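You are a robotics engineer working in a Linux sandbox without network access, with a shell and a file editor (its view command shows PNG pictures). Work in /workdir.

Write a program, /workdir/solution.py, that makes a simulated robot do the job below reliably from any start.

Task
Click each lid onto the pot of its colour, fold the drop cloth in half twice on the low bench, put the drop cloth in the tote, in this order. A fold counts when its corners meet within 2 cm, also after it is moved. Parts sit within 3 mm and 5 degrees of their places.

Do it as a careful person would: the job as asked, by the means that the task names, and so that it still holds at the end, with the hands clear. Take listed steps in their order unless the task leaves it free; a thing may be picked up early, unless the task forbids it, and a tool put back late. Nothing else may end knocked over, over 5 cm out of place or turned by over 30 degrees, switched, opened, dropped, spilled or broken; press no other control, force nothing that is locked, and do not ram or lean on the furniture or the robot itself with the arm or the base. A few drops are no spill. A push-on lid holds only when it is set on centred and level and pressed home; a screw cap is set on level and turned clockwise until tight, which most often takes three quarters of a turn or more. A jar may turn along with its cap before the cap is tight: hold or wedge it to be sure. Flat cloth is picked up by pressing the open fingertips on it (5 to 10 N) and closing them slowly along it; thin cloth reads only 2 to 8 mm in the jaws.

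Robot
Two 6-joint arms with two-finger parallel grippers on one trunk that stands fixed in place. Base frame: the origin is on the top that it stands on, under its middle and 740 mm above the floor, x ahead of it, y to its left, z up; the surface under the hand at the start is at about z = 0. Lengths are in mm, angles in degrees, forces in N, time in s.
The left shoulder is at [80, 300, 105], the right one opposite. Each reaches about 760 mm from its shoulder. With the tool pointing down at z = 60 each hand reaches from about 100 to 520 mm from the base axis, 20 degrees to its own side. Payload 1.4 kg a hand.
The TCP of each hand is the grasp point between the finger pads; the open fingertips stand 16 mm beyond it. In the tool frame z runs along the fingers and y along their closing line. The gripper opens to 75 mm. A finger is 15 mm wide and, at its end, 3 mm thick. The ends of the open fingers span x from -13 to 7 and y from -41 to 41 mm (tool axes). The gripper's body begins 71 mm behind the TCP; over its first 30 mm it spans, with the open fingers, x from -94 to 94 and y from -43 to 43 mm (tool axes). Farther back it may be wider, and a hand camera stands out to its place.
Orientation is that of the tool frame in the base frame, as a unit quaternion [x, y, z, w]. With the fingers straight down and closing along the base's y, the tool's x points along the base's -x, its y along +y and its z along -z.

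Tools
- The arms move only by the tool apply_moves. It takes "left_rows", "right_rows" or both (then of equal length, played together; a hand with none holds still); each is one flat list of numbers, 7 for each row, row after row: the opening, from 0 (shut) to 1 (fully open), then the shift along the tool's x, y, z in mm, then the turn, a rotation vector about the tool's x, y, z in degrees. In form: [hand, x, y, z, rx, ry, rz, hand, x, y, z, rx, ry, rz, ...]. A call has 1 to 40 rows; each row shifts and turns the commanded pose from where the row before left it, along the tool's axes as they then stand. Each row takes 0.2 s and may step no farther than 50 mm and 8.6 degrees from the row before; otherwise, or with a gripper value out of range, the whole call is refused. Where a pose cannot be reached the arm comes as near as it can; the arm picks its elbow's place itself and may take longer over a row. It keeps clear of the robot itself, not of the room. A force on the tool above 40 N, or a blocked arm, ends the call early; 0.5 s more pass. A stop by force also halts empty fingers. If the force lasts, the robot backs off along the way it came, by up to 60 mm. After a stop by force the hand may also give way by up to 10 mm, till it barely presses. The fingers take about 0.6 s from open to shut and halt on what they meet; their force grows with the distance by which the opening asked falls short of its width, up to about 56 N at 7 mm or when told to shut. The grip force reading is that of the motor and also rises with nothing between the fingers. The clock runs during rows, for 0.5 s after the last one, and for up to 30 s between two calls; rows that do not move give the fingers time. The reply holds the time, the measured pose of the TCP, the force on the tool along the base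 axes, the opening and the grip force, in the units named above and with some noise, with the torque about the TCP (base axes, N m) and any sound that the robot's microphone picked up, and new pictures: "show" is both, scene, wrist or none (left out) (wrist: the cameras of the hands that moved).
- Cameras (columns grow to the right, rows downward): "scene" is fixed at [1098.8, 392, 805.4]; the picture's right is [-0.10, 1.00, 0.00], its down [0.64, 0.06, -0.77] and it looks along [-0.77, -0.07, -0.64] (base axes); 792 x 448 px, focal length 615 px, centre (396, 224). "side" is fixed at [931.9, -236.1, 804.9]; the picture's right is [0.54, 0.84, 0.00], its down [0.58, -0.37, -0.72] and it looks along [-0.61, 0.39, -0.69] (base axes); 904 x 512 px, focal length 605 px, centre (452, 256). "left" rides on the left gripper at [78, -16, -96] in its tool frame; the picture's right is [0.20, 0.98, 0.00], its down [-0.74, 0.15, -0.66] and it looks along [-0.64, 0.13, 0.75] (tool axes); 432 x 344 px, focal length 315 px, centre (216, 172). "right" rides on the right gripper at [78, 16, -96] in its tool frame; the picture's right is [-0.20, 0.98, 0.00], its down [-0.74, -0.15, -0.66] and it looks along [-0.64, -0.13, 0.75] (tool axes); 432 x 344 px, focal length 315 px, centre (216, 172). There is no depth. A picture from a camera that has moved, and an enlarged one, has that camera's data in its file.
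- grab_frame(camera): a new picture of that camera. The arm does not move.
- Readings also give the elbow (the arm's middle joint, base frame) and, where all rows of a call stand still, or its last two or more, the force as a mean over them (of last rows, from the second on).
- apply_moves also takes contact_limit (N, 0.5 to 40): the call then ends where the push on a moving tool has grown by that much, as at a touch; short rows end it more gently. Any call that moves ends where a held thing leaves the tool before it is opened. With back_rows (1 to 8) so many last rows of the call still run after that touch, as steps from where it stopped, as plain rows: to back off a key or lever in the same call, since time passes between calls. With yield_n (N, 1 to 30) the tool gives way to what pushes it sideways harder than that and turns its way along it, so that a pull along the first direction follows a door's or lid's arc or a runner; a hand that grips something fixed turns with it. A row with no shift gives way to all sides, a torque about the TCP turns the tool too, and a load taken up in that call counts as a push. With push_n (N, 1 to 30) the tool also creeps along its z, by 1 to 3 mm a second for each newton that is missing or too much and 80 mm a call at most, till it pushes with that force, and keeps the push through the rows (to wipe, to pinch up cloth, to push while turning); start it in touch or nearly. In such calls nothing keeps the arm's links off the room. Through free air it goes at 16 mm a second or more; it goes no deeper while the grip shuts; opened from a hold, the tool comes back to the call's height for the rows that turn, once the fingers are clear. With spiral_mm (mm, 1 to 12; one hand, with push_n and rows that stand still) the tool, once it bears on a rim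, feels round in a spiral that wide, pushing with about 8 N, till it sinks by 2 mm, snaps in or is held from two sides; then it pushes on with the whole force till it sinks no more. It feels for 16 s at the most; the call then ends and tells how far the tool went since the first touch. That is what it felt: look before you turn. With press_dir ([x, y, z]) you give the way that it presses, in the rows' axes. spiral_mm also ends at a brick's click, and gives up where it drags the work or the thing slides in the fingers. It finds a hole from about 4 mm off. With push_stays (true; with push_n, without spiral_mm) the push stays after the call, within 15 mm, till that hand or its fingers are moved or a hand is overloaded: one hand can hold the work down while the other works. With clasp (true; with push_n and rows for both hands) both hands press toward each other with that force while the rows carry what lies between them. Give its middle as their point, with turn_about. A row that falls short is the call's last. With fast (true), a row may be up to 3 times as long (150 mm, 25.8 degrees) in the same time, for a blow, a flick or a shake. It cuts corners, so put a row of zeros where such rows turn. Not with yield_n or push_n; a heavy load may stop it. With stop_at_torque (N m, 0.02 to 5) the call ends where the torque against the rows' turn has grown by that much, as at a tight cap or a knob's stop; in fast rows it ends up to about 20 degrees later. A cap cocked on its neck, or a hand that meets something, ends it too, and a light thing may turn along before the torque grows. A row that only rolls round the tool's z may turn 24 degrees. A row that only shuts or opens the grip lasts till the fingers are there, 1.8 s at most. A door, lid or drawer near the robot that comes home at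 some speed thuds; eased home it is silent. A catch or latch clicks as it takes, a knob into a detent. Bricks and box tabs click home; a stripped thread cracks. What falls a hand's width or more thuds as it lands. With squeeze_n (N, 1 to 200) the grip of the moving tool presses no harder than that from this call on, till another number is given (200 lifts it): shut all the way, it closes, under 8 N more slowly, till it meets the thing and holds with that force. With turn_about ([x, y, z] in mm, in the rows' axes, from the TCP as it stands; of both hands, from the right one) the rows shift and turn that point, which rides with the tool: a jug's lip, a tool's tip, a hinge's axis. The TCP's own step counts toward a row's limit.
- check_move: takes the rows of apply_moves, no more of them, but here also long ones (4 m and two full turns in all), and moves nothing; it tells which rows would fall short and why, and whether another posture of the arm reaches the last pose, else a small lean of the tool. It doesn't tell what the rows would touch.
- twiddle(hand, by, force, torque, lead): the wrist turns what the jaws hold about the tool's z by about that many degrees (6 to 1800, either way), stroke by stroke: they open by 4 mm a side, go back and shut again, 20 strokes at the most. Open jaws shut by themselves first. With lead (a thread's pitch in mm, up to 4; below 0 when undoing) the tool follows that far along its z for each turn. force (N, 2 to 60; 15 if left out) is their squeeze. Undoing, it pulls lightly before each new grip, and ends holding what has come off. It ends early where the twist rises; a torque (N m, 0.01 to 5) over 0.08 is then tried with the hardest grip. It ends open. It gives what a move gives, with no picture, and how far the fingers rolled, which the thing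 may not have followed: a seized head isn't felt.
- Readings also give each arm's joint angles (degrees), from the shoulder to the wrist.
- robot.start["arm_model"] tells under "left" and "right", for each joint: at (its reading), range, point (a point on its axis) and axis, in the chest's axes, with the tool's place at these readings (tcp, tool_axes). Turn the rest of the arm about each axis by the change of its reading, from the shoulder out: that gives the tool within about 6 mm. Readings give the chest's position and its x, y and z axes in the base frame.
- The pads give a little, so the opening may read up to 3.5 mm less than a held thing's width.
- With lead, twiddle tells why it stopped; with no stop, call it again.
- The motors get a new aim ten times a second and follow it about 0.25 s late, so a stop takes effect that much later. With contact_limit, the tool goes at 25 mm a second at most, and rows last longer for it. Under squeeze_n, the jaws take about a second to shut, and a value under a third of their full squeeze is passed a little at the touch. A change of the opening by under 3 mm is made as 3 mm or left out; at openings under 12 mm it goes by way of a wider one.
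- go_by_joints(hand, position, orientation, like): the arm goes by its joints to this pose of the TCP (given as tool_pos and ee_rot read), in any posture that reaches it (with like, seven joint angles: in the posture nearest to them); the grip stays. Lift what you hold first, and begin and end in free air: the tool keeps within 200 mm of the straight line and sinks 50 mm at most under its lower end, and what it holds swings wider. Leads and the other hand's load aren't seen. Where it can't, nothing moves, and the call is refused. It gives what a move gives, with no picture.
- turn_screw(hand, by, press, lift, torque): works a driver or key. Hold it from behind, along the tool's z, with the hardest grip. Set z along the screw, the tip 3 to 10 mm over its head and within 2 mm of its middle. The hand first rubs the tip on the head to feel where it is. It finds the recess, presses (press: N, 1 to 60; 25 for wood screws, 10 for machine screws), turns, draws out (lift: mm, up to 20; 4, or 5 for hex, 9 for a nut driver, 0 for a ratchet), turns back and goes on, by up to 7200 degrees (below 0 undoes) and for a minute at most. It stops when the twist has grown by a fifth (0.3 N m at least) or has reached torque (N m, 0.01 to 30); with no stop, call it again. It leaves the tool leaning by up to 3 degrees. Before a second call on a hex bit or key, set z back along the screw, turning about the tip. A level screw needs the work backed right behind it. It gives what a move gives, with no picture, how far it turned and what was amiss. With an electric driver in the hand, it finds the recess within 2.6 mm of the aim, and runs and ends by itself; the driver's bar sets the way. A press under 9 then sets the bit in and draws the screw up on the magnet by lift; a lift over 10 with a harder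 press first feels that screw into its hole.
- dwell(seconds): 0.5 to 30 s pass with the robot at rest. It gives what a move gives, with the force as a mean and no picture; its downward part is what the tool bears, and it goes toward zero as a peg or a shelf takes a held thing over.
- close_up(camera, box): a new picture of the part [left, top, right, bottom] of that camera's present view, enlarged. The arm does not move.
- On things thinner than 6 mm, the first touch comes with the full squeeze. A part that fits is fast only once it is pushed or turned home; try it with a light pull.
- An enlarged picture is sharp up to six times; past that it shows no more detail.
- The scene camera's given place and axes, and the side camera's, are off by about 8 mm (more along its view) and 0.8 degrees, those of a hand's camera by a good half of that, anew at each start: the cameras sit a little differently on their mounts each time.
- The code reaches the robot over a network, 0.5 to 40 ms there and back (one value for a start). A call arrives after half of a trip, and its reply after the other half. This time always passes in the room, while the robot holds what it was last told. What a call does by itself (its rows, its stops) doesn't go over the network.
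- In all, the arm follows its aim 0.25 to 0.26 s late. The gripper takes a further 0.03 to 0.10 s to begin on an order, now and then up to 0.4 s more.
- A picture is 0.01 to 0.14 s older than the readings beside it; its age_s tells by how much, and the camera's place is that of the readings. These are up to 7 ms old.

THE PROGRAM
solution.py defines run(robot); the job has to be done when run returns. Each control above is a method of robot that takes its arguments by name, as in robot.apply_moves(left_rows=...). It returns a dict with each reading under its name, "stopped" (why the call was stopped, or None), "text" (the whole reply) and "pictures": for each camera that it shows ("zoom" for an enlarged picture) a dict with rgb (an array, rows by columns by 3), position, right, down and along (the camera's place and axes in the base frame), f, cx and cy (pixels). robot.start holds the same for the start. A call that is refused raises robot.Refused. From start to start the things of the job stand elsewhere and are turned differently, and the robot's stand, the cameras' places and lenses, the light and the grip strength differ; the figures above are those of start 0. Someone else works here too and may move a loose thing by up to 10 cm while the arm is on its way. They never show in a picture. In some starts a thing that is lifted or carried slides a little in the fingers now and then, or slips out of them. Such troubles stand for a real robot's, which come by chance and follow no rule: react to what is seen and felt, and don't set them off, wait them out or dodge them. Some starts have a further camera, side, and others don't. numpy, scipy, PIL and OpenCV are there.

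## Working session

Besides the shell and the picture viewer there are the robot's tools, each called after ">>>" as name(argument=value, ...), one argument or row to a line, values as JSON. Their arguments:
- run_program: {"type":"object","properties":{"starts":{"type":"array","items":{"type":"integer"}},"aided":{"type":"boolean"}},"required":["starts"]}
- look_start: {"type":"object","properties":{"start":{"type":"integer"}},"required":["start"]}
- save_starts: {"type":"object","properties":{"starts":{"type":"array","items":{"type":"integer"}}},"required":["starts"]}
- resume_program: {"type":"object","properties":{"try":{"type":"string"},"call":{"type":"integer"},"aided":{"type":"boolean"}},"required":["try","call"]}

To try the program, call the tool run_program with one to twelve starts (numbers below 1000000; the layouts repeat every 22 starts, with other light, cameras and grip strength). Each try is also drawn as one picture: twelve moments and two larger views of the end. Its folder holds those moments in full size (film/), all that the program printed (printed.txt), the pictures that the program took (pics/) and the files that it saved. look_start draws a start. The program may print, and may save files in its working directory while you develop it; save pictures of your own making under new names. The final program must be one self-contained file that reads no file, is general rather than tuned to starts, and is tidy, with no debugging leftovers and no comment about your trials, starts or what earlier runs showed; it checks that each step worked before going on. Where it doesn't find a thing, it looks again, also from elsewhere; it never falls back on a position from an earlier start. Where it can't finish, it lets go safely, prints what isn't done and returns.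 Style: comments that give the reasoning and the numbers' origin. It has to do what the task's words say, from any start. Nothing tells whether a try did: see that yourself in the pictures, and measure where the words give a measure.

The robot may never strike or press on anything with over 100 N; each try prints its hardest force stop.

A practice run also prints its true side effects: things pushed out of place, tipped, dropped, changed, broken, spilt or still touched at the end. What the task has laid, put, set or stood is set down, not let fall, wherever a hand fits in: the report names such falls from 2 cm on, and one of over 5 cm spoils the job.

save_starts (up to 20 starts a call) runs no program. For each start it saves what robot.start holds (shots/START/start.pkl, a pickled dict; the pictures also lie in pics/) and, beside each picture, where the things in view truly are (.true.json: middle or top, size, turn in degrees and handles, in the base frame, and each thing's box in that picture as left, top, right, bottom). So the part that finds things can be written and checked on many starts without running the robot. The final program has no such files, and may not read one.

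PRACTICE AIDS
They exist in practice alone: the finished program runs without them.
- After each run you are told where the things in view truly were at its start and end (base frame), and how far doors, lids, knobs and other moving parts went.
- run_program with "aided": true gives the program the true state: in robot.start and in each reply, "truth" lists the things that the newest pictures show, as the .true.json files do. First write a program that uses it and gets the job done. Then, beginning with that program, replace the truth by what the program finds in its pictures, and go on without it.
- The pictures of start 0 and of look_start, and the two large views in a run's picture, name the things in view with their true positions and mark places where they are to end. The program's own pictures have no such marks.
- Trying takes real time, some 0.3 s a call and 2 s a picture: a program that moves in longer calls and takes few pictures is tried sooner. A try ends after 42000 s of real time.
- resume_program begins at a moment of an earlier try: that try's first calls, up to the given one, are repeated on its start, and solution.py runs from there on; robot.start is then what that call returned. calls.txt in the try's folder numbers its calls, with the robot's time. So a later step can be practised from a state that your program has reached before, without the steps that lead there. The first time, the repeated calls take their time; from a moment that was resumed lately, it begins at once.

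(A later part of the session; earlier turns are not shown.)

View /workdir/view/a.png

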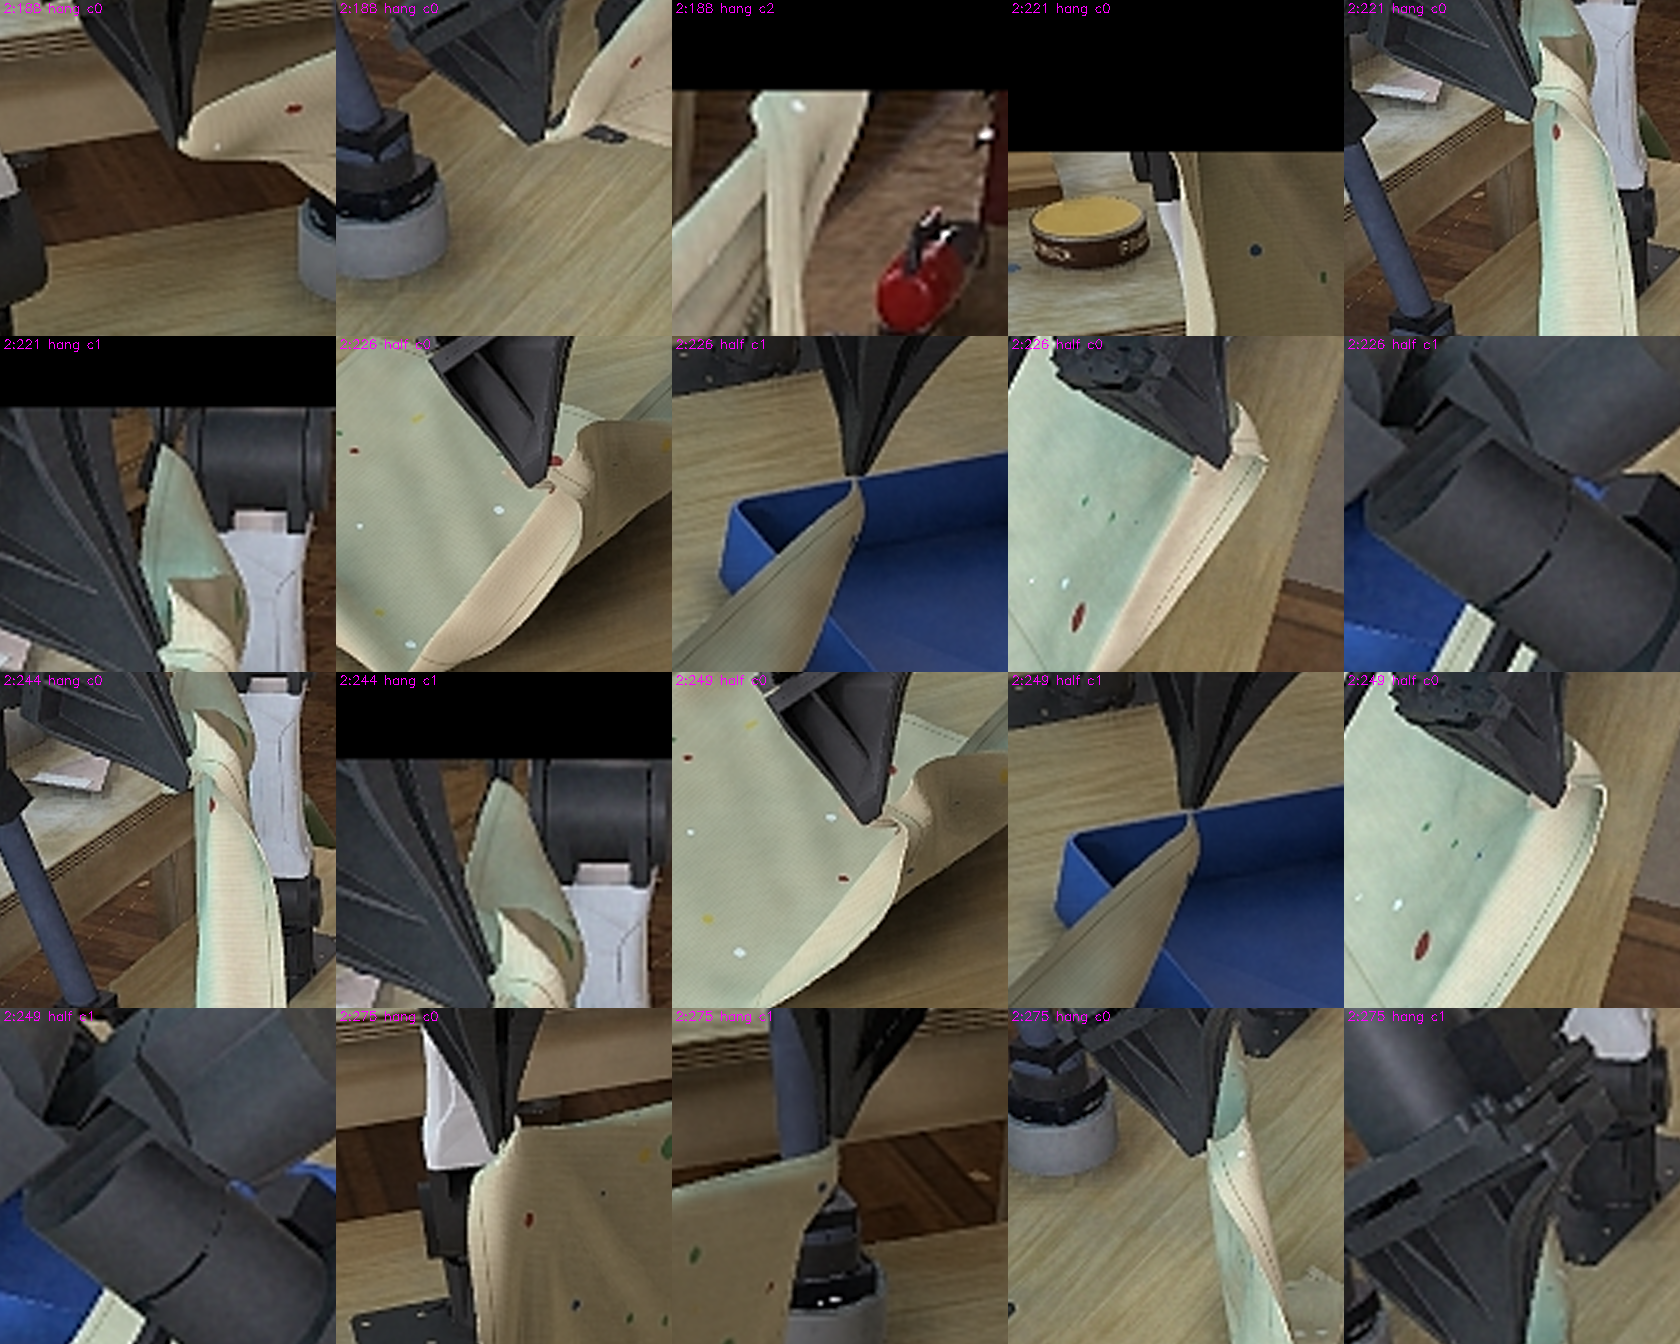

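```bash
cd /workdir && cat > dev/sh1.py <<'EOF'
"""short-edge hangs: list"""
import re,glob,sys,ast,numpy as np
for f in sorted(glob.glob('/workdir/runs/%s_*/notes.txt'%sys.argv[1])):
    L=[l for l in open(f) if '##' in l or 'TROUBLE' in l or 'landed' in l]
    for i,l in enumerate(L):
        m=re.match(r'(\d+): ## span (\d+) t=\d+ (\[\[.*\]\]) sides (\[.*?\]) (\[.*\])',l)
        if m and int(m[2])<380:
            C=np.array(ast.literal_eval(m[3]));H=ast.literal_eval(m[5])
            out=[]
            for a,k,d,o,kind in H:
                low={0:3,1:2,2:1,3:0}[k]
                out.append('%s%d%s d=%d o=%.1f long %d off %s'%(a,k,kind,d,o,np.linalg.norm(C[k]-C[low]),(C[low]-C[k])[:2]))
            nxt=[x.split(':')[0]+x.split(':')[1][:9].replace('##','') for x in L[i+1:i+4]]
            print(f.split('/')[-2][4:],m[1],m[2],' | '.join(out),nxt)
EOF
python3 dev/sh1.py 044
```

```text
start0 107 352 l0N d=26 o=2.7 long 311 off [ -22 -310] | r3r d=21 o=5.1 long 311 off [ 22 310] ['110  hang ', '114  flaps', '136 landed [']
start0 409 293 l3F d=17 o=2.1 long 379 off [-15  36] | r2N d=16 o=2.1 long 404 off [132  67] ['412  hang ', '416  flaps', '435 landed [']
start1 232 291 l3N d=39 o=2.5 long 448 off [ 155 -118] | r2F d=11 o=2.3 long 410 off [102 -21] ['235  hang ', '239  flaps', '253 TROUBLE ']
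start1 370 295 l3N d=36 o=2.3 long 445 off [ 144 -131] | r2F d=11 o=2.5 long 408 off [114 -32] ['373  hang ', '377  flaps', '391 TROUBLE ']
start1 495 300 l3N d=25 o=0.9 long 425 off [-39  -1] | r2F d=10 o=2.8 long 399 off [111  -2] ['498  hang ', '502  flaps', '516 TROUBLE ']
start13 155 303 l3F d=11 o=1.0 long 464 off [ 67 -71] | r2r d=21 o=3.4 long 403 off [164  30] ['158  hang ', '162  flaps', '176 TROUBLE ']
start13 254 284 l2r d=9 o=3.0 long 233 off [ -27 -232] | r1r d=18 o=5.0 long 233 off [ 27 232] ['257  hang ', '261  flaps', '274 landed [']
start13 281 215 l0F d=16 o=1.4 long 454 off [123 -86] | r1r d=26 o=4.8 long 362 off [14 81] ['284  hang ', '288  flaps', '311 landed [']
start13 318 203 l0N d=21 o=3.5 long 217 off [-1 39] | r1r d=29 o=4.0 long 359 off [-67  10] ['321  hang ', '325  flaps', '339 TROUBLE ']
start19 132 299 l3F d=9 o=0.7 long 470 off [ 35 -55] | r2r d=8 o=2.2 long 404 off [103  -8] ['135  hang ', '139  flaps', '153 TROUBLE ']
start19 246 331 l1F d=12 o=1.9 long 248 off [ -36 -245] | r2r d=36 o=3.0 long 248 off [ 36 245] ['249  hang ', '253  flaps', '267 TROUBLE ']
start19 371 286 l1F d=17 o=1.9 long 451 off [ 79 -84] | r0r d=19 o=3.0 long 363 off [ 44 104] ['374  hang ', '378  flaps', '393 landed [']
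start19 443 319 l2F d=22 o=2.2 long 407 off [ 36 -36] | r3F d=7 o=0.7 long 470 off [60 61] ['446  hang ', '451  half ', '454 TROUBLE ']
start19 522 319 l2F d=17 o=2.2 long 399 off [-2 79] | r3F d=6 o=1.1 long 460 off [81 54] ['525  hang ', '530  half ', '548  hang ']
start19 576 322 l2N d=14 o=1.9 long 413 off [ 42 -26] | r3N d=5 o=1.1 long 461 off [59 17] ['579  hang ', '583  flaps', '597 TROUBLE ']
start2 146 330 l2r d=21 o=2.0 long 396 off [113  66] | r3F d=23 o=2.0 long 448 off [76 77] ['149  hang ', '153  flaps', '166 landed [']
start2 218 326 l1F d=10 o=2.0 long 472 off [130 -49] | r0F d=23 o=2.0 long 411 off [ 43 -88] ['221  hang ', '226  half ', '244  hang ']
start2 272 325 l1N d=6 o=2.0 long 473 off [ 93 -44] | r0N d=19 o=2.0 long 412 off [ 93 -32] ['275  hang ', '279  flaps', '293 TROUBLE ']
start2 358 332 l1N d=6 o=2.0 long 495 off [ 54 -98] | r0F d=21 o=2.4 long 388 off [-43  46] ['361  hang ', '365  flaps', '379 TROUBLE ']
start4 321 298 l3F d=21 o=2.0 long 432 off [111  18] | r2N d=10 o=2.0 long 402 off [24 47] ['324  hang ', '328  flaps', '342 landed [']
start4 391 300 l0F d=22 o=2.0 long 400 off [40 29] | r1F d=18 o=2.0 long 424 off [114 -29] ['394  hang ', '399  half ', '417  hang ']
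start4 444 301 l0N d=21 o=2.0 long 408 off [83 43] | r1F d=17 o=2.0 long 425 off [122 -37] ['447  hang ', '451  flaps', '464 landed [']
start4 514 304 l3F d=13 o=2.0 long 440 off [47 33] | r2F d=24 o=2.0 long 431 off [131 -21] ['517  hang ', '522  half ', '540  hang ']
start4 567 308 l3F d=12 o=2.0 long 442 off [57 20] | r2N d=21 o=2.0 long 433 off [198   3] ['570  hang ', '574  flaps', '587 landed [']
start6 141 296 l0N d=27 o=2.2 long 419 off [74 50] | r1F d=12 o=2.5 long 416 off [ 47 -17] ['144  hang ', '148  flaps', '162 landed [']
start6 289 328 l3F d=11 o=1.0 long 473 off [ 76 -17] | r2F d=24 o=2.0 long 423 off [ 57 -56] ['292  hang ', '297  half ', '315  hang ']
start6 438 296 l2N d=18 o=2.0 long 404 off [122  22] | r3F d=16 o=1.8 long 445 off [16 56] ['441  hang ', '445  flaps', '459 TROUBLE ']
start7 291 320 l1F d=18 o=1.0 long 468 off [112 -36] | r0N d=18 o=2.7 long 445 off [169  23] ['294  hang ', '298  flaps', '312 TROUBLE ']
start7 472 295 l3F d=17 o=1.0 long 463 off [ 38 -52] | r2N d=17 o=2.9 long 379 off [ 99 107] ['475  hang ', '479  flaps', '493 TROUBLE ']
```

```bash
cd /workdir && python3 dev/ks.py 044_start '(/13:(158|162)|/19:(135|139)|/7:(294|298|475|479)|/1:(235|239)|/6:(441|445)) .*F' 4 420
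```

```text
24
```

View /workdir/view/a.png

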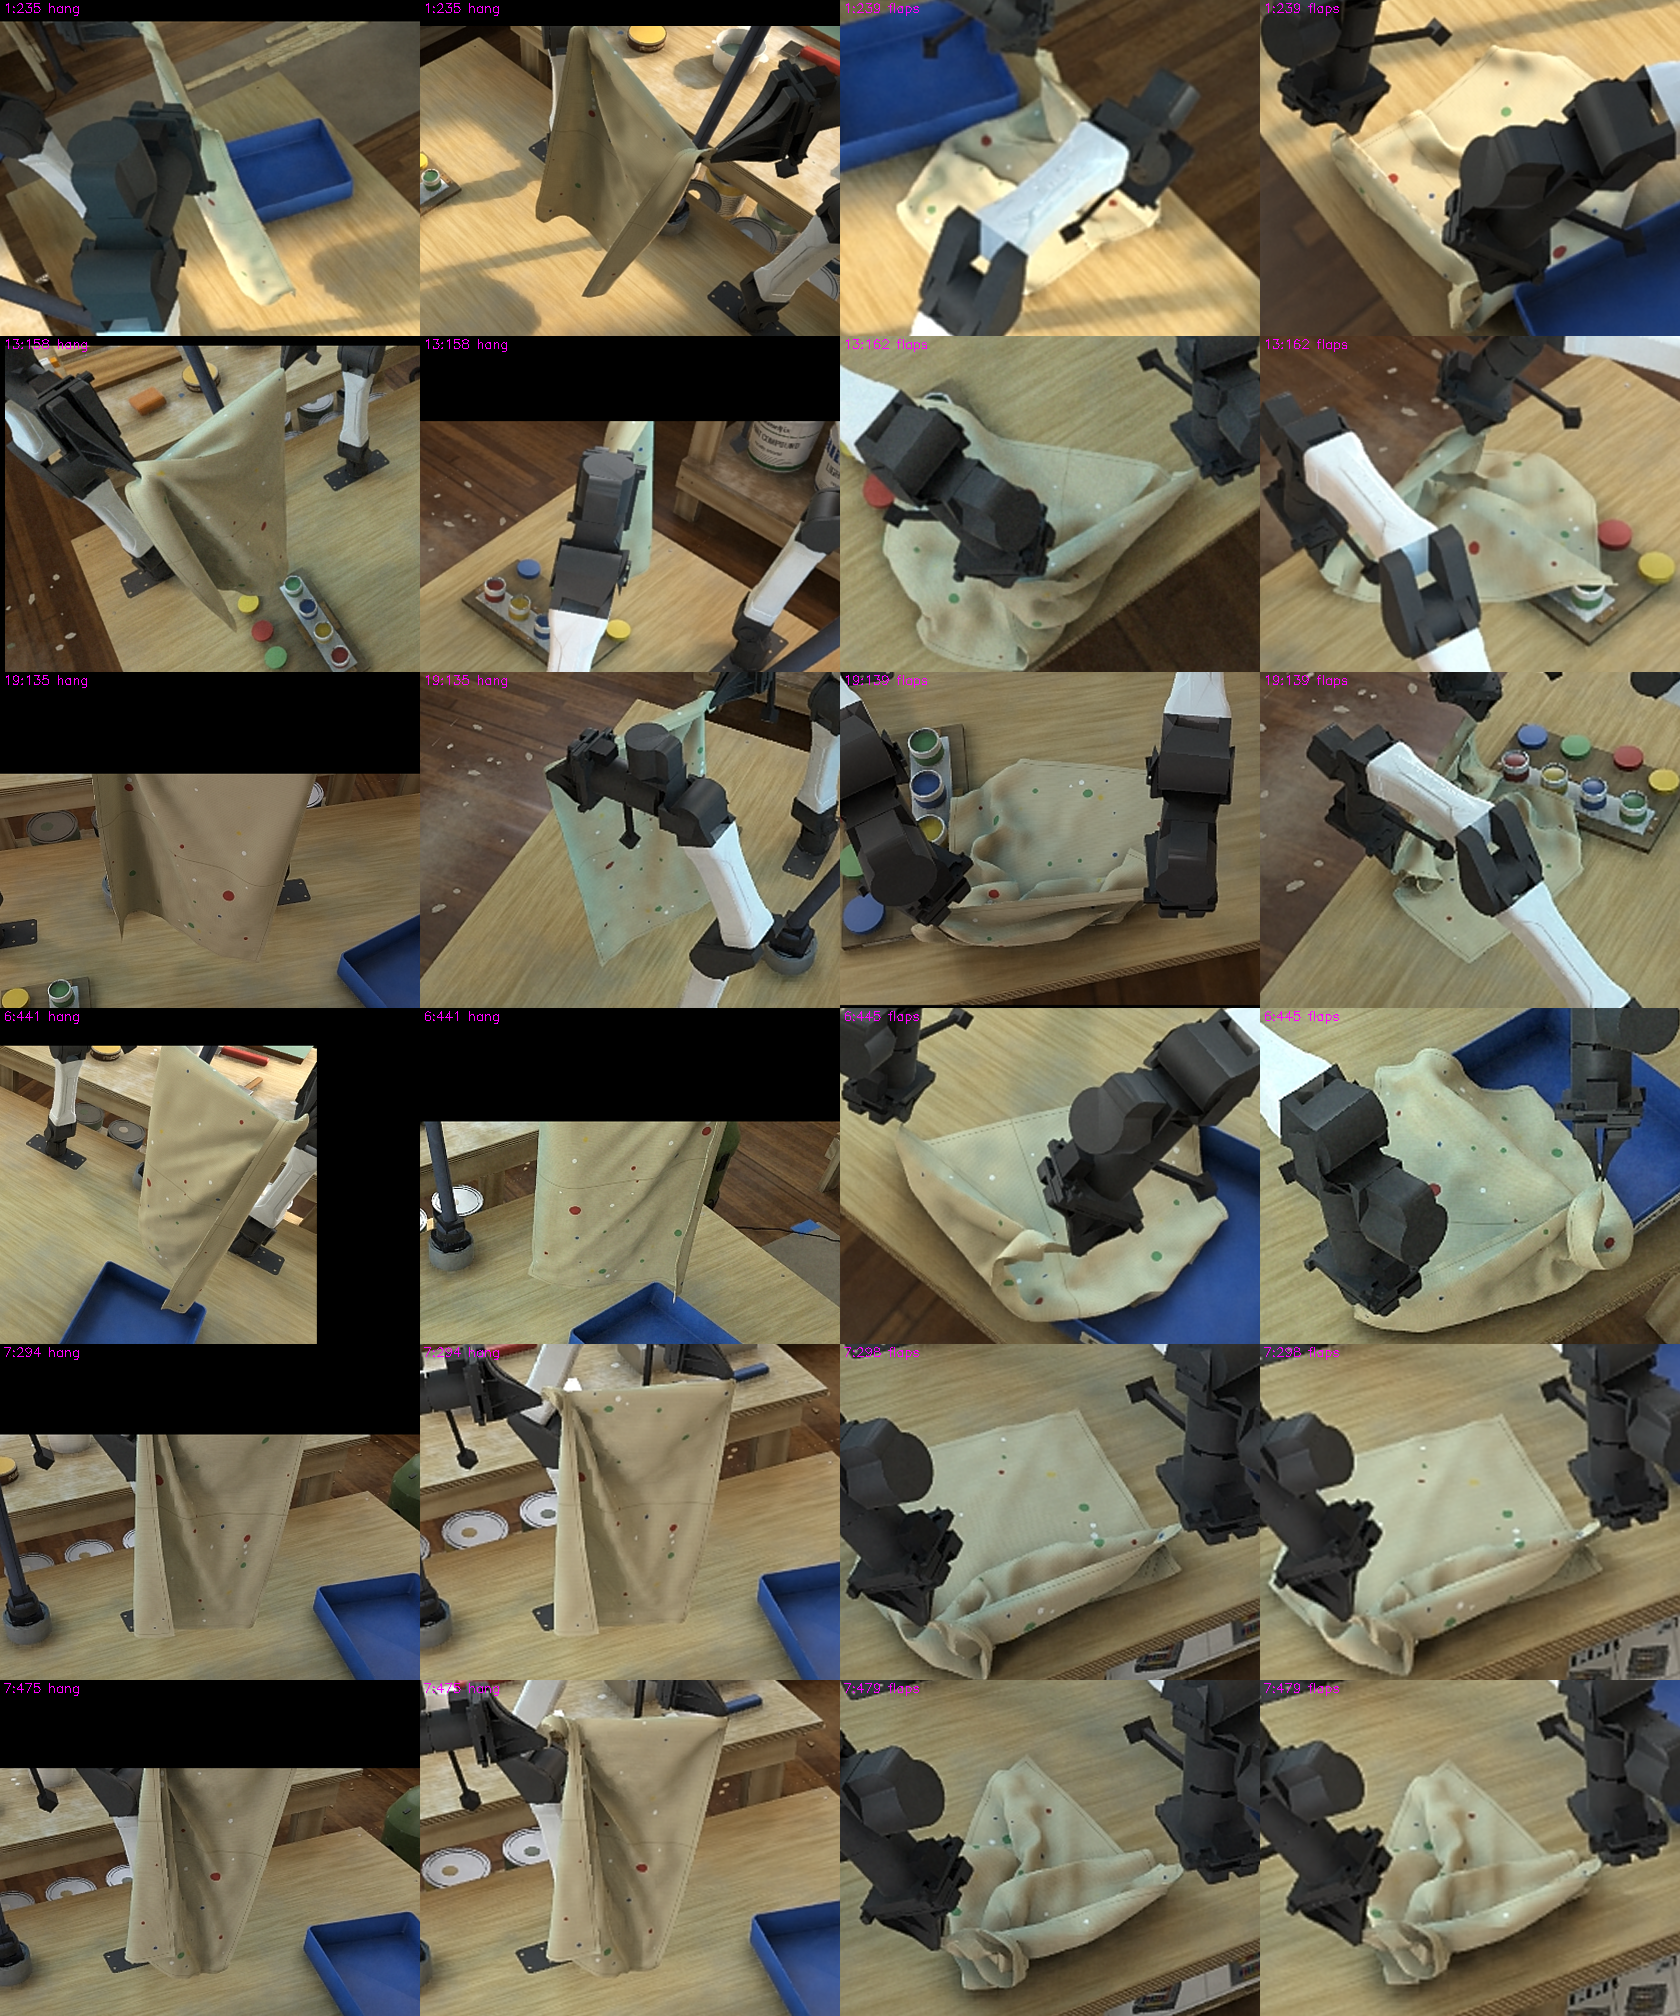

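```bash
cd /workdir && for p in "7 298 312" "7 479 493" "19 139 153" "13 162 176" "1 239 253" "6 445 459"; do set -- $p; echo "== $p"; sed -n "/^$2: ##/,/^$3: TROUBLE/p" runs/044_start$1/notes.txt | grep -v carry | cut -c1-230; done
```

```text
== 7 298 312
298: ## flaps t=507 [[533, 118, 72], [521, 424, 62], [297, 430, 9], [403, 218, 1]] sides [306 230 237 178] [('l', 1, 16, 0.6, 'F'), ('r', 0, 17, 2.6, 'N')]
303: corners left [359.8 456.8   0. ] [Corner([292.6 437. ] in -55 angle 98 straight 1.00 hems [-0.1  7.8])]
306: corners left [416.6 375.7   0. ] [Corner([563.8 432.5] in -123 angle 84 straight 0.50 hems [-5.9 -1.7]), Corner([527.8 420.9] in -144 angle 76 straight 0.21 hems [5.1 5.2]), Corner([504.1 362.1] in 119 angle 110 straight 0.21
309: corners left [398.6 561.6   0. ] []
312: corners left [445.6 654.9   0. ] []
312: TROUBLE no corner of the cloth lies flat
== 7 479 493
479: ## flaps t=785 [[283, 369, 11], [459, 219, 1], [508, 131, 56], [523, 424, 66]] sides [231 114 293 252] [('l', 3, 16, 0.8, 'F'), ('r', 2, 16, 2.9, 'N')]
484: corners left [359.8 456.8   0. ] []
487: corners left [416.6 375.7   0. ] [Corner([459.2 434.8] in -49 angle 90 straight 0.57 hems [-0.8  3.5]), Corner([496.3 430.5] in -44 angle 106 straight 0.00 hems [-0.6  6. ]), Corner([390.  231.7] in 76 angle 142 straight 0.39
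490: corners left [398.6 561.6   0. ] []
493: corners left [445.6 654.9   0. ] []
493: TROUBLE no corner of the cloth lies flat
== 19 139 153
139: ## flaps t=255 [[360, 216, 4], [378, -72, 1], [523, -163, 108], [522, 141, 54]] sides [288 201 308 185] [('l', 3, 16, 0.7, 'F'), ('r', 2, 12, 2.2, 'r')]
144: corners left [438.7 213.    0. ] [Corner([539.1 150.4] in -145 angle 117 straight 0.63 hems [ 4.2 -2.1])]
147: corners left [464.3 117.3   0. ] [Corner([559.  108.2] in -139 angle 115 straight 0.29 hems [-2.8 -0.7]), Corner([537.7 154.8] in -155 angle 90 straight 0.29 hems [ 6.1 -2.6]), Corner([533.3  10.8] in -20 angle 108 straight 0
150: corners left [511.  298.2   0. ] []
153: corners left [587.  369.8   0. ] []
153: TROUBLE no corner of the cloth lies flat
== 13 162 176
162: ## flaps t=305 [[279, -72, 54], [547, -165, 28], [572, -102, 123], [567, 195, 57]] sides [284 116 304 392] [('l', 3, 9, 1.0, 'F'), ('r', 2, 21, 3.4, 'r')]
167: corners left [319.4 109.8   0. ] []
170: corners left [409.1  68.    0. ] [Corner([493.5 129. ] in -88 angle 98 straight 0.00 hems [3.8 0.1])]
173: corners left [300.6 220.    0. ] []
176: corners left [294.6 324.3   0. ] []
176: TROUBLE no corner of the cloth lies flat
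== 1 239 253
239: ## flaps t=417 [[443, 22, 1], [411, -134, 1], [614, -162, 48], [611, 117, 137]] sides [159 210 292 236] [('l', 3, 36, 2.5, 'N'), ('r', 2, 12, 2.3, 'F')]
244: corners right [ 339.8 -116.4    0. ] [Corner([363.3 -99.8] in 37 angle 129 straight 0.68 hems [-1.7  2.9])]
247: corners right [420.9 -59.6   0. ] [Corner([ 452.4 -165.3] in 63 angle 115 straight 0.29 hems [ 6.2 -0.8]), Corner([ 363.  -100.1] in 34 angle 133 straight 0.57 hems [-1.3  4.4]), Corner([373.9  93.2] in -90 angle 76 straight 
250: corners right [ 340.4 -228.2    0. ] [Corner([ 364.2 -102.2] in 42 angle 119 straight 0.94 hems [-1.3  1.4])]
253: corners right [ 352.6 -331.9    0. ] []
253: TROUBLE no corner of the cloth lies flat
== 6 445 459
445: ## flaps t=741 [[284, 49, 1], [502, 191, 6], [612, 104, 109], [570, -195, 55]] sides [260 174 306 379] [('l', 2, 15, 2.2, 'N'), ('r', 3, 20, 1.8, 'F')]
450: corners right [338.7 -52.5   0. ] [Corner([281.   46.6] in 8 angle 81 straight 0.74 hems [0.7 0. ]), Corner([308.1  32.2] in -0 angle 99 straight 0.00 hems [ 2.1 -1. ])]
453: corners right [434.3 -26.8   0. ] []
456: corners right [ 301.  -157.7    0. ] [Corner([356.7 -16.8] in 5 angle 88 straight 0.00 hems [ 1.6 -0.3])]
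459: corners right [ 277.  -259.3    0. ] []
459: TROUBLE no corner of the cloth lies flat
```

```bash
cd /workdir && python3 dev/ks.py 044_start '(/7:(303|484|487)|/19:(144|147)|/1:(244|247)|/6:450) .*H' 4 420
```

```text
8
```

View /workdir/view/a.png

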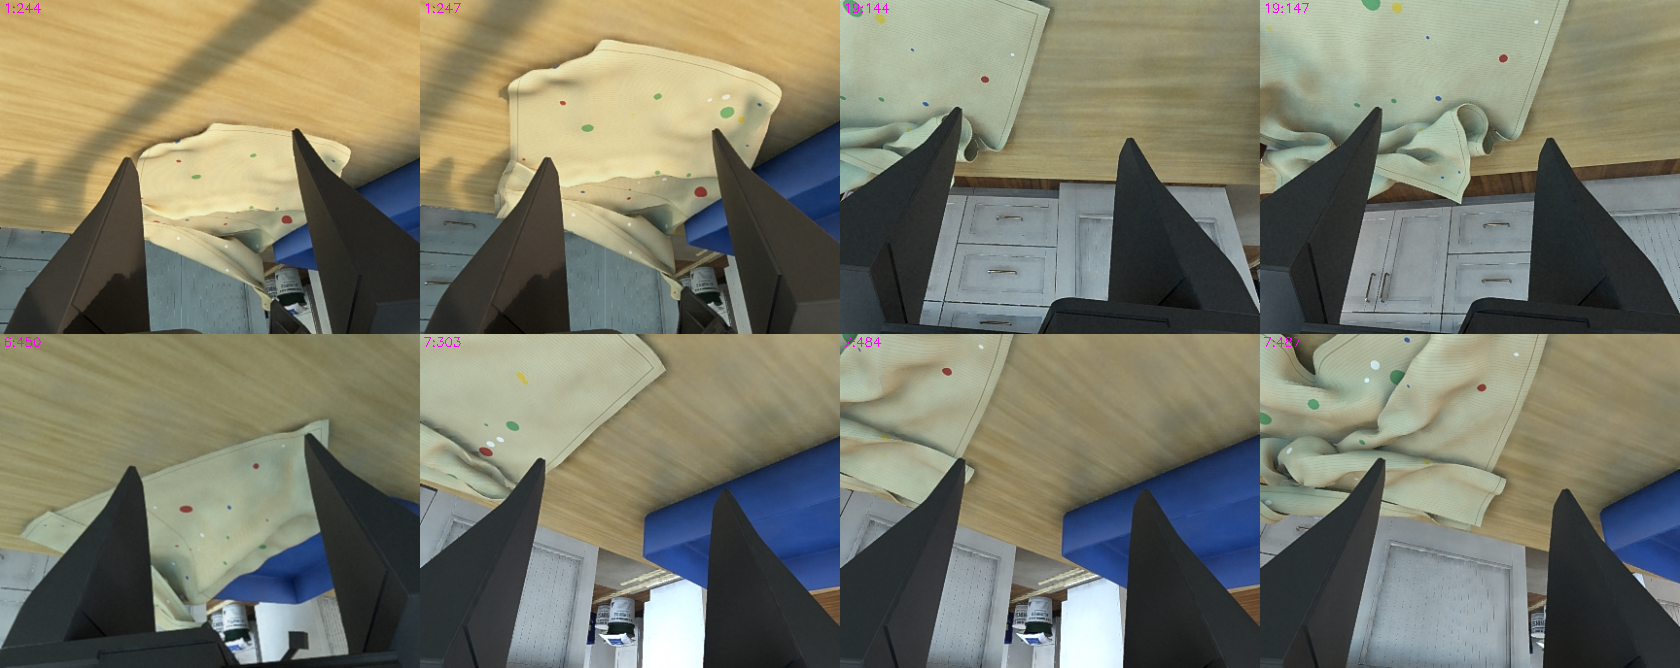

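```bash
cd /workdir && cat > dev/pt.py <<'EOF'
import re,glob,sys,ast,numpy as np
rows=[]
for pat in sys.argv[1:]:
  for f in sorted(glob.glob('/workdir/runs/%s_*/notes.txt'%pat)):
    L=open(f).read().split('\n');C=None
    for i,l in enumerate(L):
        m=re.match(r'\d+: ## (\w+).* t=\d+ (\[\[.*\]\]) sides',l)
        if m: C=np.array(ast.literal_eval(m[2]),float)+.5*np.sign(ast.literal_eval(m[2]));tag=m[1]
        m=re.match(r'(\d+): pinch (\w+) Corner\(\[ *(\S+) +(\S+?) *\] in (\S+) angle (\d+) straight (\S+) hems \[ *(\S+) +(\S+?) *\]\) yaw (\S+) lean (\S+)',l)
        if m and C is not None and tag=='flaps' and min(float(m[8]),float(m[9]))>1.2:
            p=np.array([float(m[3]),float(m[4])]);a=np.radians(float(m[5]));u=np.array([np.cos(a),np.sin(a)]);v=np.array([-u[1],u[0]])
            k=np.linalg.norm(C[:,:2]-p,axis=1).argmin();e=p-C[k,:2]
            sh=[re.match(r'\d+: shut \[(.*?)\] (\S+)',x) for x in L[i:i+5]];sh=[s for s in sh if s]
            if not sh: continue
            d=np.array(sh[0][1].split(),float)
            later=[re.search(r"\('%s', \d, (\d+), ([0-9.]+)"%m[2][0],x) for x in L[i:i+60] if '## span' in x]
            later=later[0] if later and later[0] else None
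            rows.append((float(sh[0][2]),'%s:%s %s seen-true in %.1f side %.1f z%.0f | shut in %.1f side %.1f z %.1f | lean %s yawoff %.0f | o=%s later %s'%(f.split('/')[-2].replace('_start','/'),m[1],m[2][0],e@u,e@v,C[k,2],d[:2]@u,d[:2]@v,d[2],m[11][:-3],(float(m[10])-float(m[5])+180)%360-180,sh[0][2],later and (later[1],later[2]))))
for r in sorted(rows): print(r[1])
EOF
python3 dev/pt.py 044
```

```text
044/19:426 r seen-true in -3.0 side 1.9 z2 | shut in -1.1 side 2.3 z 0.6 | lean 15 yawoff 0 | o=0.70 later ('7', '0.7')
044/13:141 l seen-true in -13.5 side -14.9 z2 | shut in -5.5 side -0.6 z -4.1 | lean 10 yawoff -0 | o=1.10 later ('11', '1.0')
044/6:274 l seen-true in -9.8 side -6.5 z2 | shut in -1.5 side -2.3 z -5.1 | lean 30 yawoff -30 | o=1.20 later ('11', '1.0')
044/13:269 l seen-true in -5.4 side 1.6 z6 | shut in -4.6 side 1.3 z -3.6 | lean 40 yawoff -4 | o=1.40 later ('16', '1.4')
044/6:423 r seen-true in -4.0 side 14.4 z8 | shut in -2.2 side 4.5 z -1.8 | lean 10 yawoff -0 | o=1.80 later ('16', '1.8')
044/13:425 l seen-true in 3.9 side -1.6 z6 | shut in -2.5 side 2.6 z -4.3 | lean 10 yawoff -6 | o=1.90 later ('21', '1.8')
044/13:464 l seen-true in 1.2 side -4.6 z2 | shut in -1.6 side 3.2 z -5.0 | lean 10 yawoff 0 | o=1.90 later ('13', '1.8')
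044/19:117 l seen-true in -11.1 side -15.1 z2 | shut in -4.0 side -0.0 z -4.3 | lean 10 yawoff 0 | o=1.90 later ('9', '0.7')
044/19:229 l seen-true in 3.1 side -12.5 z2 | shut in -1.5 side -0.6 z -4.2 | lean 10 yawoff 1 | o=1.90 later ('12', '1.9')
044/19:356 l seen-true in -5.8 side -13.9 z4 | shut in -2.3 side 0.6 z -4.3 | lean 10 yawoff 0 | o=1.90 later ('17', '1.9')
044/2:161 r seen-true in -0.6 side -0.4 z2 | shut in -2.0 side -1.1 z -0.7 | lean 10 yawoff -1 | o=2.00 later ('24', '2.0')
044/4:128 l seen-true in -1.3 side -4.9 z4 | shut in -0.1 side 2.0 z -3.2 | lean 10 yawoff -0 | o=2.00 later ('17', '2.0')
044/4:307 l seen-true in -2.4 side -4.3 z2 | shut in -1.5 side -0.7 z -1.5 | lean 10 yawoff 3 | o=2.00 later ('21', '2.0')
044/4:376 r seen-true in -5.1 side 1.5 z2 | shut in 2.4 side 1.5 z 3.3 | lean 20 yawoff 0 | o=2.00 later ('18', '2.0')
044/4:500 l seen-true in -7.4 side -17.1 z2 | shut in -4.0 side 1.4 z -2.1 | lean 10 yawoff -2 | o=2.00 later ('13', '2.0')
044/0:131 l seen-true in -8.6 side -1.2 z2 | shut in -0.1 side 1.8 z -1.4 | lean 10 yawoff -1 | o=2.10 later ('22', '2.1')
044/0:364 l seen-true in -2.0 side -7.1 z2 | shut in -1.0 side 2.0 z -1.7 | lean 10 yawoff -1 | o=2.10 later ('22', '2.1')
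044/19:386 l seen-true in 1.1 side -1.8 z4 | shut in -0.7 side 0.4 z -4.5 | lean 10 yawoff 1 | o=2.20 later ('21', '2.2')
044/19:507 l seen-true in -24.1 side -28.9 z6 | shut in -4.6 side -1.8 z -3.9 | lean 10 yawoff -0 | o=2.20 later ('17', '2.2')
044/6:156 r seen-true in -1.7 side -0.3 z2 | shut in -3.2 side 2.7 z -2.1 | lean 10 yawoff 0 | o=2.20 later ('23', '2.0')
044/7:276 l seen-true in -13.2 side -18.7 z2 | shut in -5.7 side -1.8 z -5.2 | lean 10 yawoff 0 | o=2.20 later ('18', '1.0')
044/7:457 l seen-true in -17.7 side -22.7 z2 | shut in -4.5 side -0.3 z -5.8 | lean 10 yawoff 0 | o=2.20 later ('17', '1.0')
044/0:285 l seen-true in -16.3 side -4.1 z6 | shut in -2.5 side 1.6 z -2.4 | lean 10 yawoff -1 | o=2.40 later ('24', '2.1')
044/0:395 l seen-true in -10.6 side 2.0 z4 | shut in 0.5 side -7.4 z 1.9 | lean 20 yawoff 28 | o=2.40 later ('17', '2.1')
044/2:131 r seen-true in -2.9 side 10.5 z2 | shut in 0.2 side -1.0 z -0.8 | lean 10 yawoff 0 | o=2.40 later ('23', '2.0')
044/2:200 l seen-true in -4.8 side -3.6 z2 | shut in -1.1 side 2.6 z -7.3 | lean 10 yawoff 1 | o=2.40 later ('10', '2.0')
044/2:342 r seen-true in -10.3 side 13.6 z4 | shut in -3.2 side -0.2 z -2.3 | lean 10 yawoff -1 | o=2.40 later ('21', '2.4')
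044/4:336 l seen-true in -1.5 side -3.9 z2 | shut in -2.4 side -2.1 z -2.2 | lean 10 yawoff -1 | o=2.40 later ('22', '2.0')
044/4:459 r seen-true in 8.6 side -7.5 z6 | shut in 4.7 side 11.4 z 5.3 | lean 40 yawoff -4 | o=2.40 later ('24', '2.0')
044/4:582 l seen-true in 0.1 side -2.9 z2 | shut in -0.9 side 0.5 z -3.8 | lean 10 yawoff -1 | o=2.40 later ('22', '2.0')
044/1:218 r seen-true in -2.8 side 5.3 z2 | shut in -1.6 side 0.6 z -0.7 | lean 10 yawoff -0 | o=2.50 later ('11', '2.3')
044/6:126 r seen-true in -16.5 side 32.7 z2 | shut in -2.7 side 2.9 z -2.6 | lean 10 yawoff -0 | o=2.50 later ('12', '2.5')
044/1:481 r seen-true in -9.8 side 30.1 z2 | shut in -3.5 side 0.5 z -0.8 | lean 10 yawoff -1 | o=2.80 later ('10', '2.8')
044/0:430 l seen-true in 3.4 side -0.7 z14 | shut in 0.8 side -8.8 z -0.0 | lean 15 yawoff 7 | o=3.00 later ('32', '2.7')
044/1:356 r seen-true in -7.2 side 27.8 z2 | shut in -3.8 side 0.6 z -1.0 | lean 10 yawoff -1 | o=3.00 later ('11', '2.5')
044/2:430 r seen-true in -10.6 side 9.8 z2 | shut in -3.8 side -4.3 z -0.8 | lean 10 yawoff -1 | o=3.70 later ('30', '3.7')
044/13:305 l seen-true in -20.2 side -64.7 z70 | shut in 0.2 side -0.5 z -1.4 | lean 40 yawoff -28 | o=5.00 later ('21', '3.5')
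```

```bash
cd /workdir && python3 dev/ks.py 044_start '(/4:(394|399|517|522)|/6:(292|297)|/19:(446|451|525|530)) .*F' 4 420;  grep -h -E '^(394|399|517|522): ##' runs/044_start4/notes.txt | cut -c1-200;  grep -h -E '^(292|297): ##' runs/044_start6/notes.txt | cut -c1-200; grep -h -E '^(446|451|525|530): ##' runs/044_start19/notes.txt | cut -c1-200
```

```text
20
394: ## hang t=652 [[313, 407, 478], [140, 186, 467], [166, 182, 46], [397, 424, 78]] sides [280 421 336 409] [('l', 0, 22, 2.0, 'F'), ('r', 1, 23, 2.0, 'F')]
399: ## half t=656 [[587, 216, 208], [378, -27, 194], [183, 163, 5], [462, 355, 1]] sides [320 331 338 278] [('l', 0, 15, 2.0, 'F'), ('r', 1, 20, 2.0, 'F')]
517: ## hang t=844 [[347, 425, 37], [157, 159, 50], [141, 171, 478], [325, 410, 480]] sides [327 428 301 443] [('l', 3, 11, 2.0, 'F'), ('r', 2, 21, 2.0, 'F')]
522: ## half t=848 [[375, 411, 1], [199, 122, 1], [380, -31, 224], [588, 205, 217]] sides [338 325 314 366] [('l', 3, 8, 2.0, 'F'), ('r', 2, 26, 2.0, 'F')]
292: ## hang t=508 [[230, -182, 5], [287, -464, 73], [289, -376, 493], [201, -93, 476]] sides [295 429 296 480] [('l', 3, 12, 1.0, 'F'), ('r', 2, 25, 2.0, 'F')]
297: ## half t=512 [[247, -164, 10], [448, -437, 28], [611, -278, 221], [519, 21, 210]] sides [339 298 313 384] [('l', 3, 6, 1.0, 'F'), ('r', 2, 24, 2.0, 'F')]
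446: ## hang t=740 [[189, 115, 18], [255, 388, 80], [251, 328, 491], [159, 38, 486]] sides [287 415 304 475] [('l', 2, 23, 2.2, 'F'), ('r', 3, 10, 0.7, 'F')]
451: ## half t=744 [[222, 112, 2], [471, 362, 1], [585, 225, 229], [481, -73, 212]] sides [352 289 316 381] [('l', 2, 25, 2.2, 'F'), ('r', 3, 9, 0.7, 'F')]
525: ## hang t=869 [[190, 111, 15], [257, 381, 75], [255, 328, 481], [164, 43, 477]] sides [284 409 299 467] [('l', 2, 17, 2.2, 'F'), ('r', 3, 9, 1.1, 'F')]
530: ## half t=873 [[206, 97, 1], [449, 350, 1], [581, 228, 219], [480, -73, 210]] sides [350 282 317 384] [('l', 2, 17, 2.2, 'F'), ('r', 3, 10, 1.1, 'F')]
```

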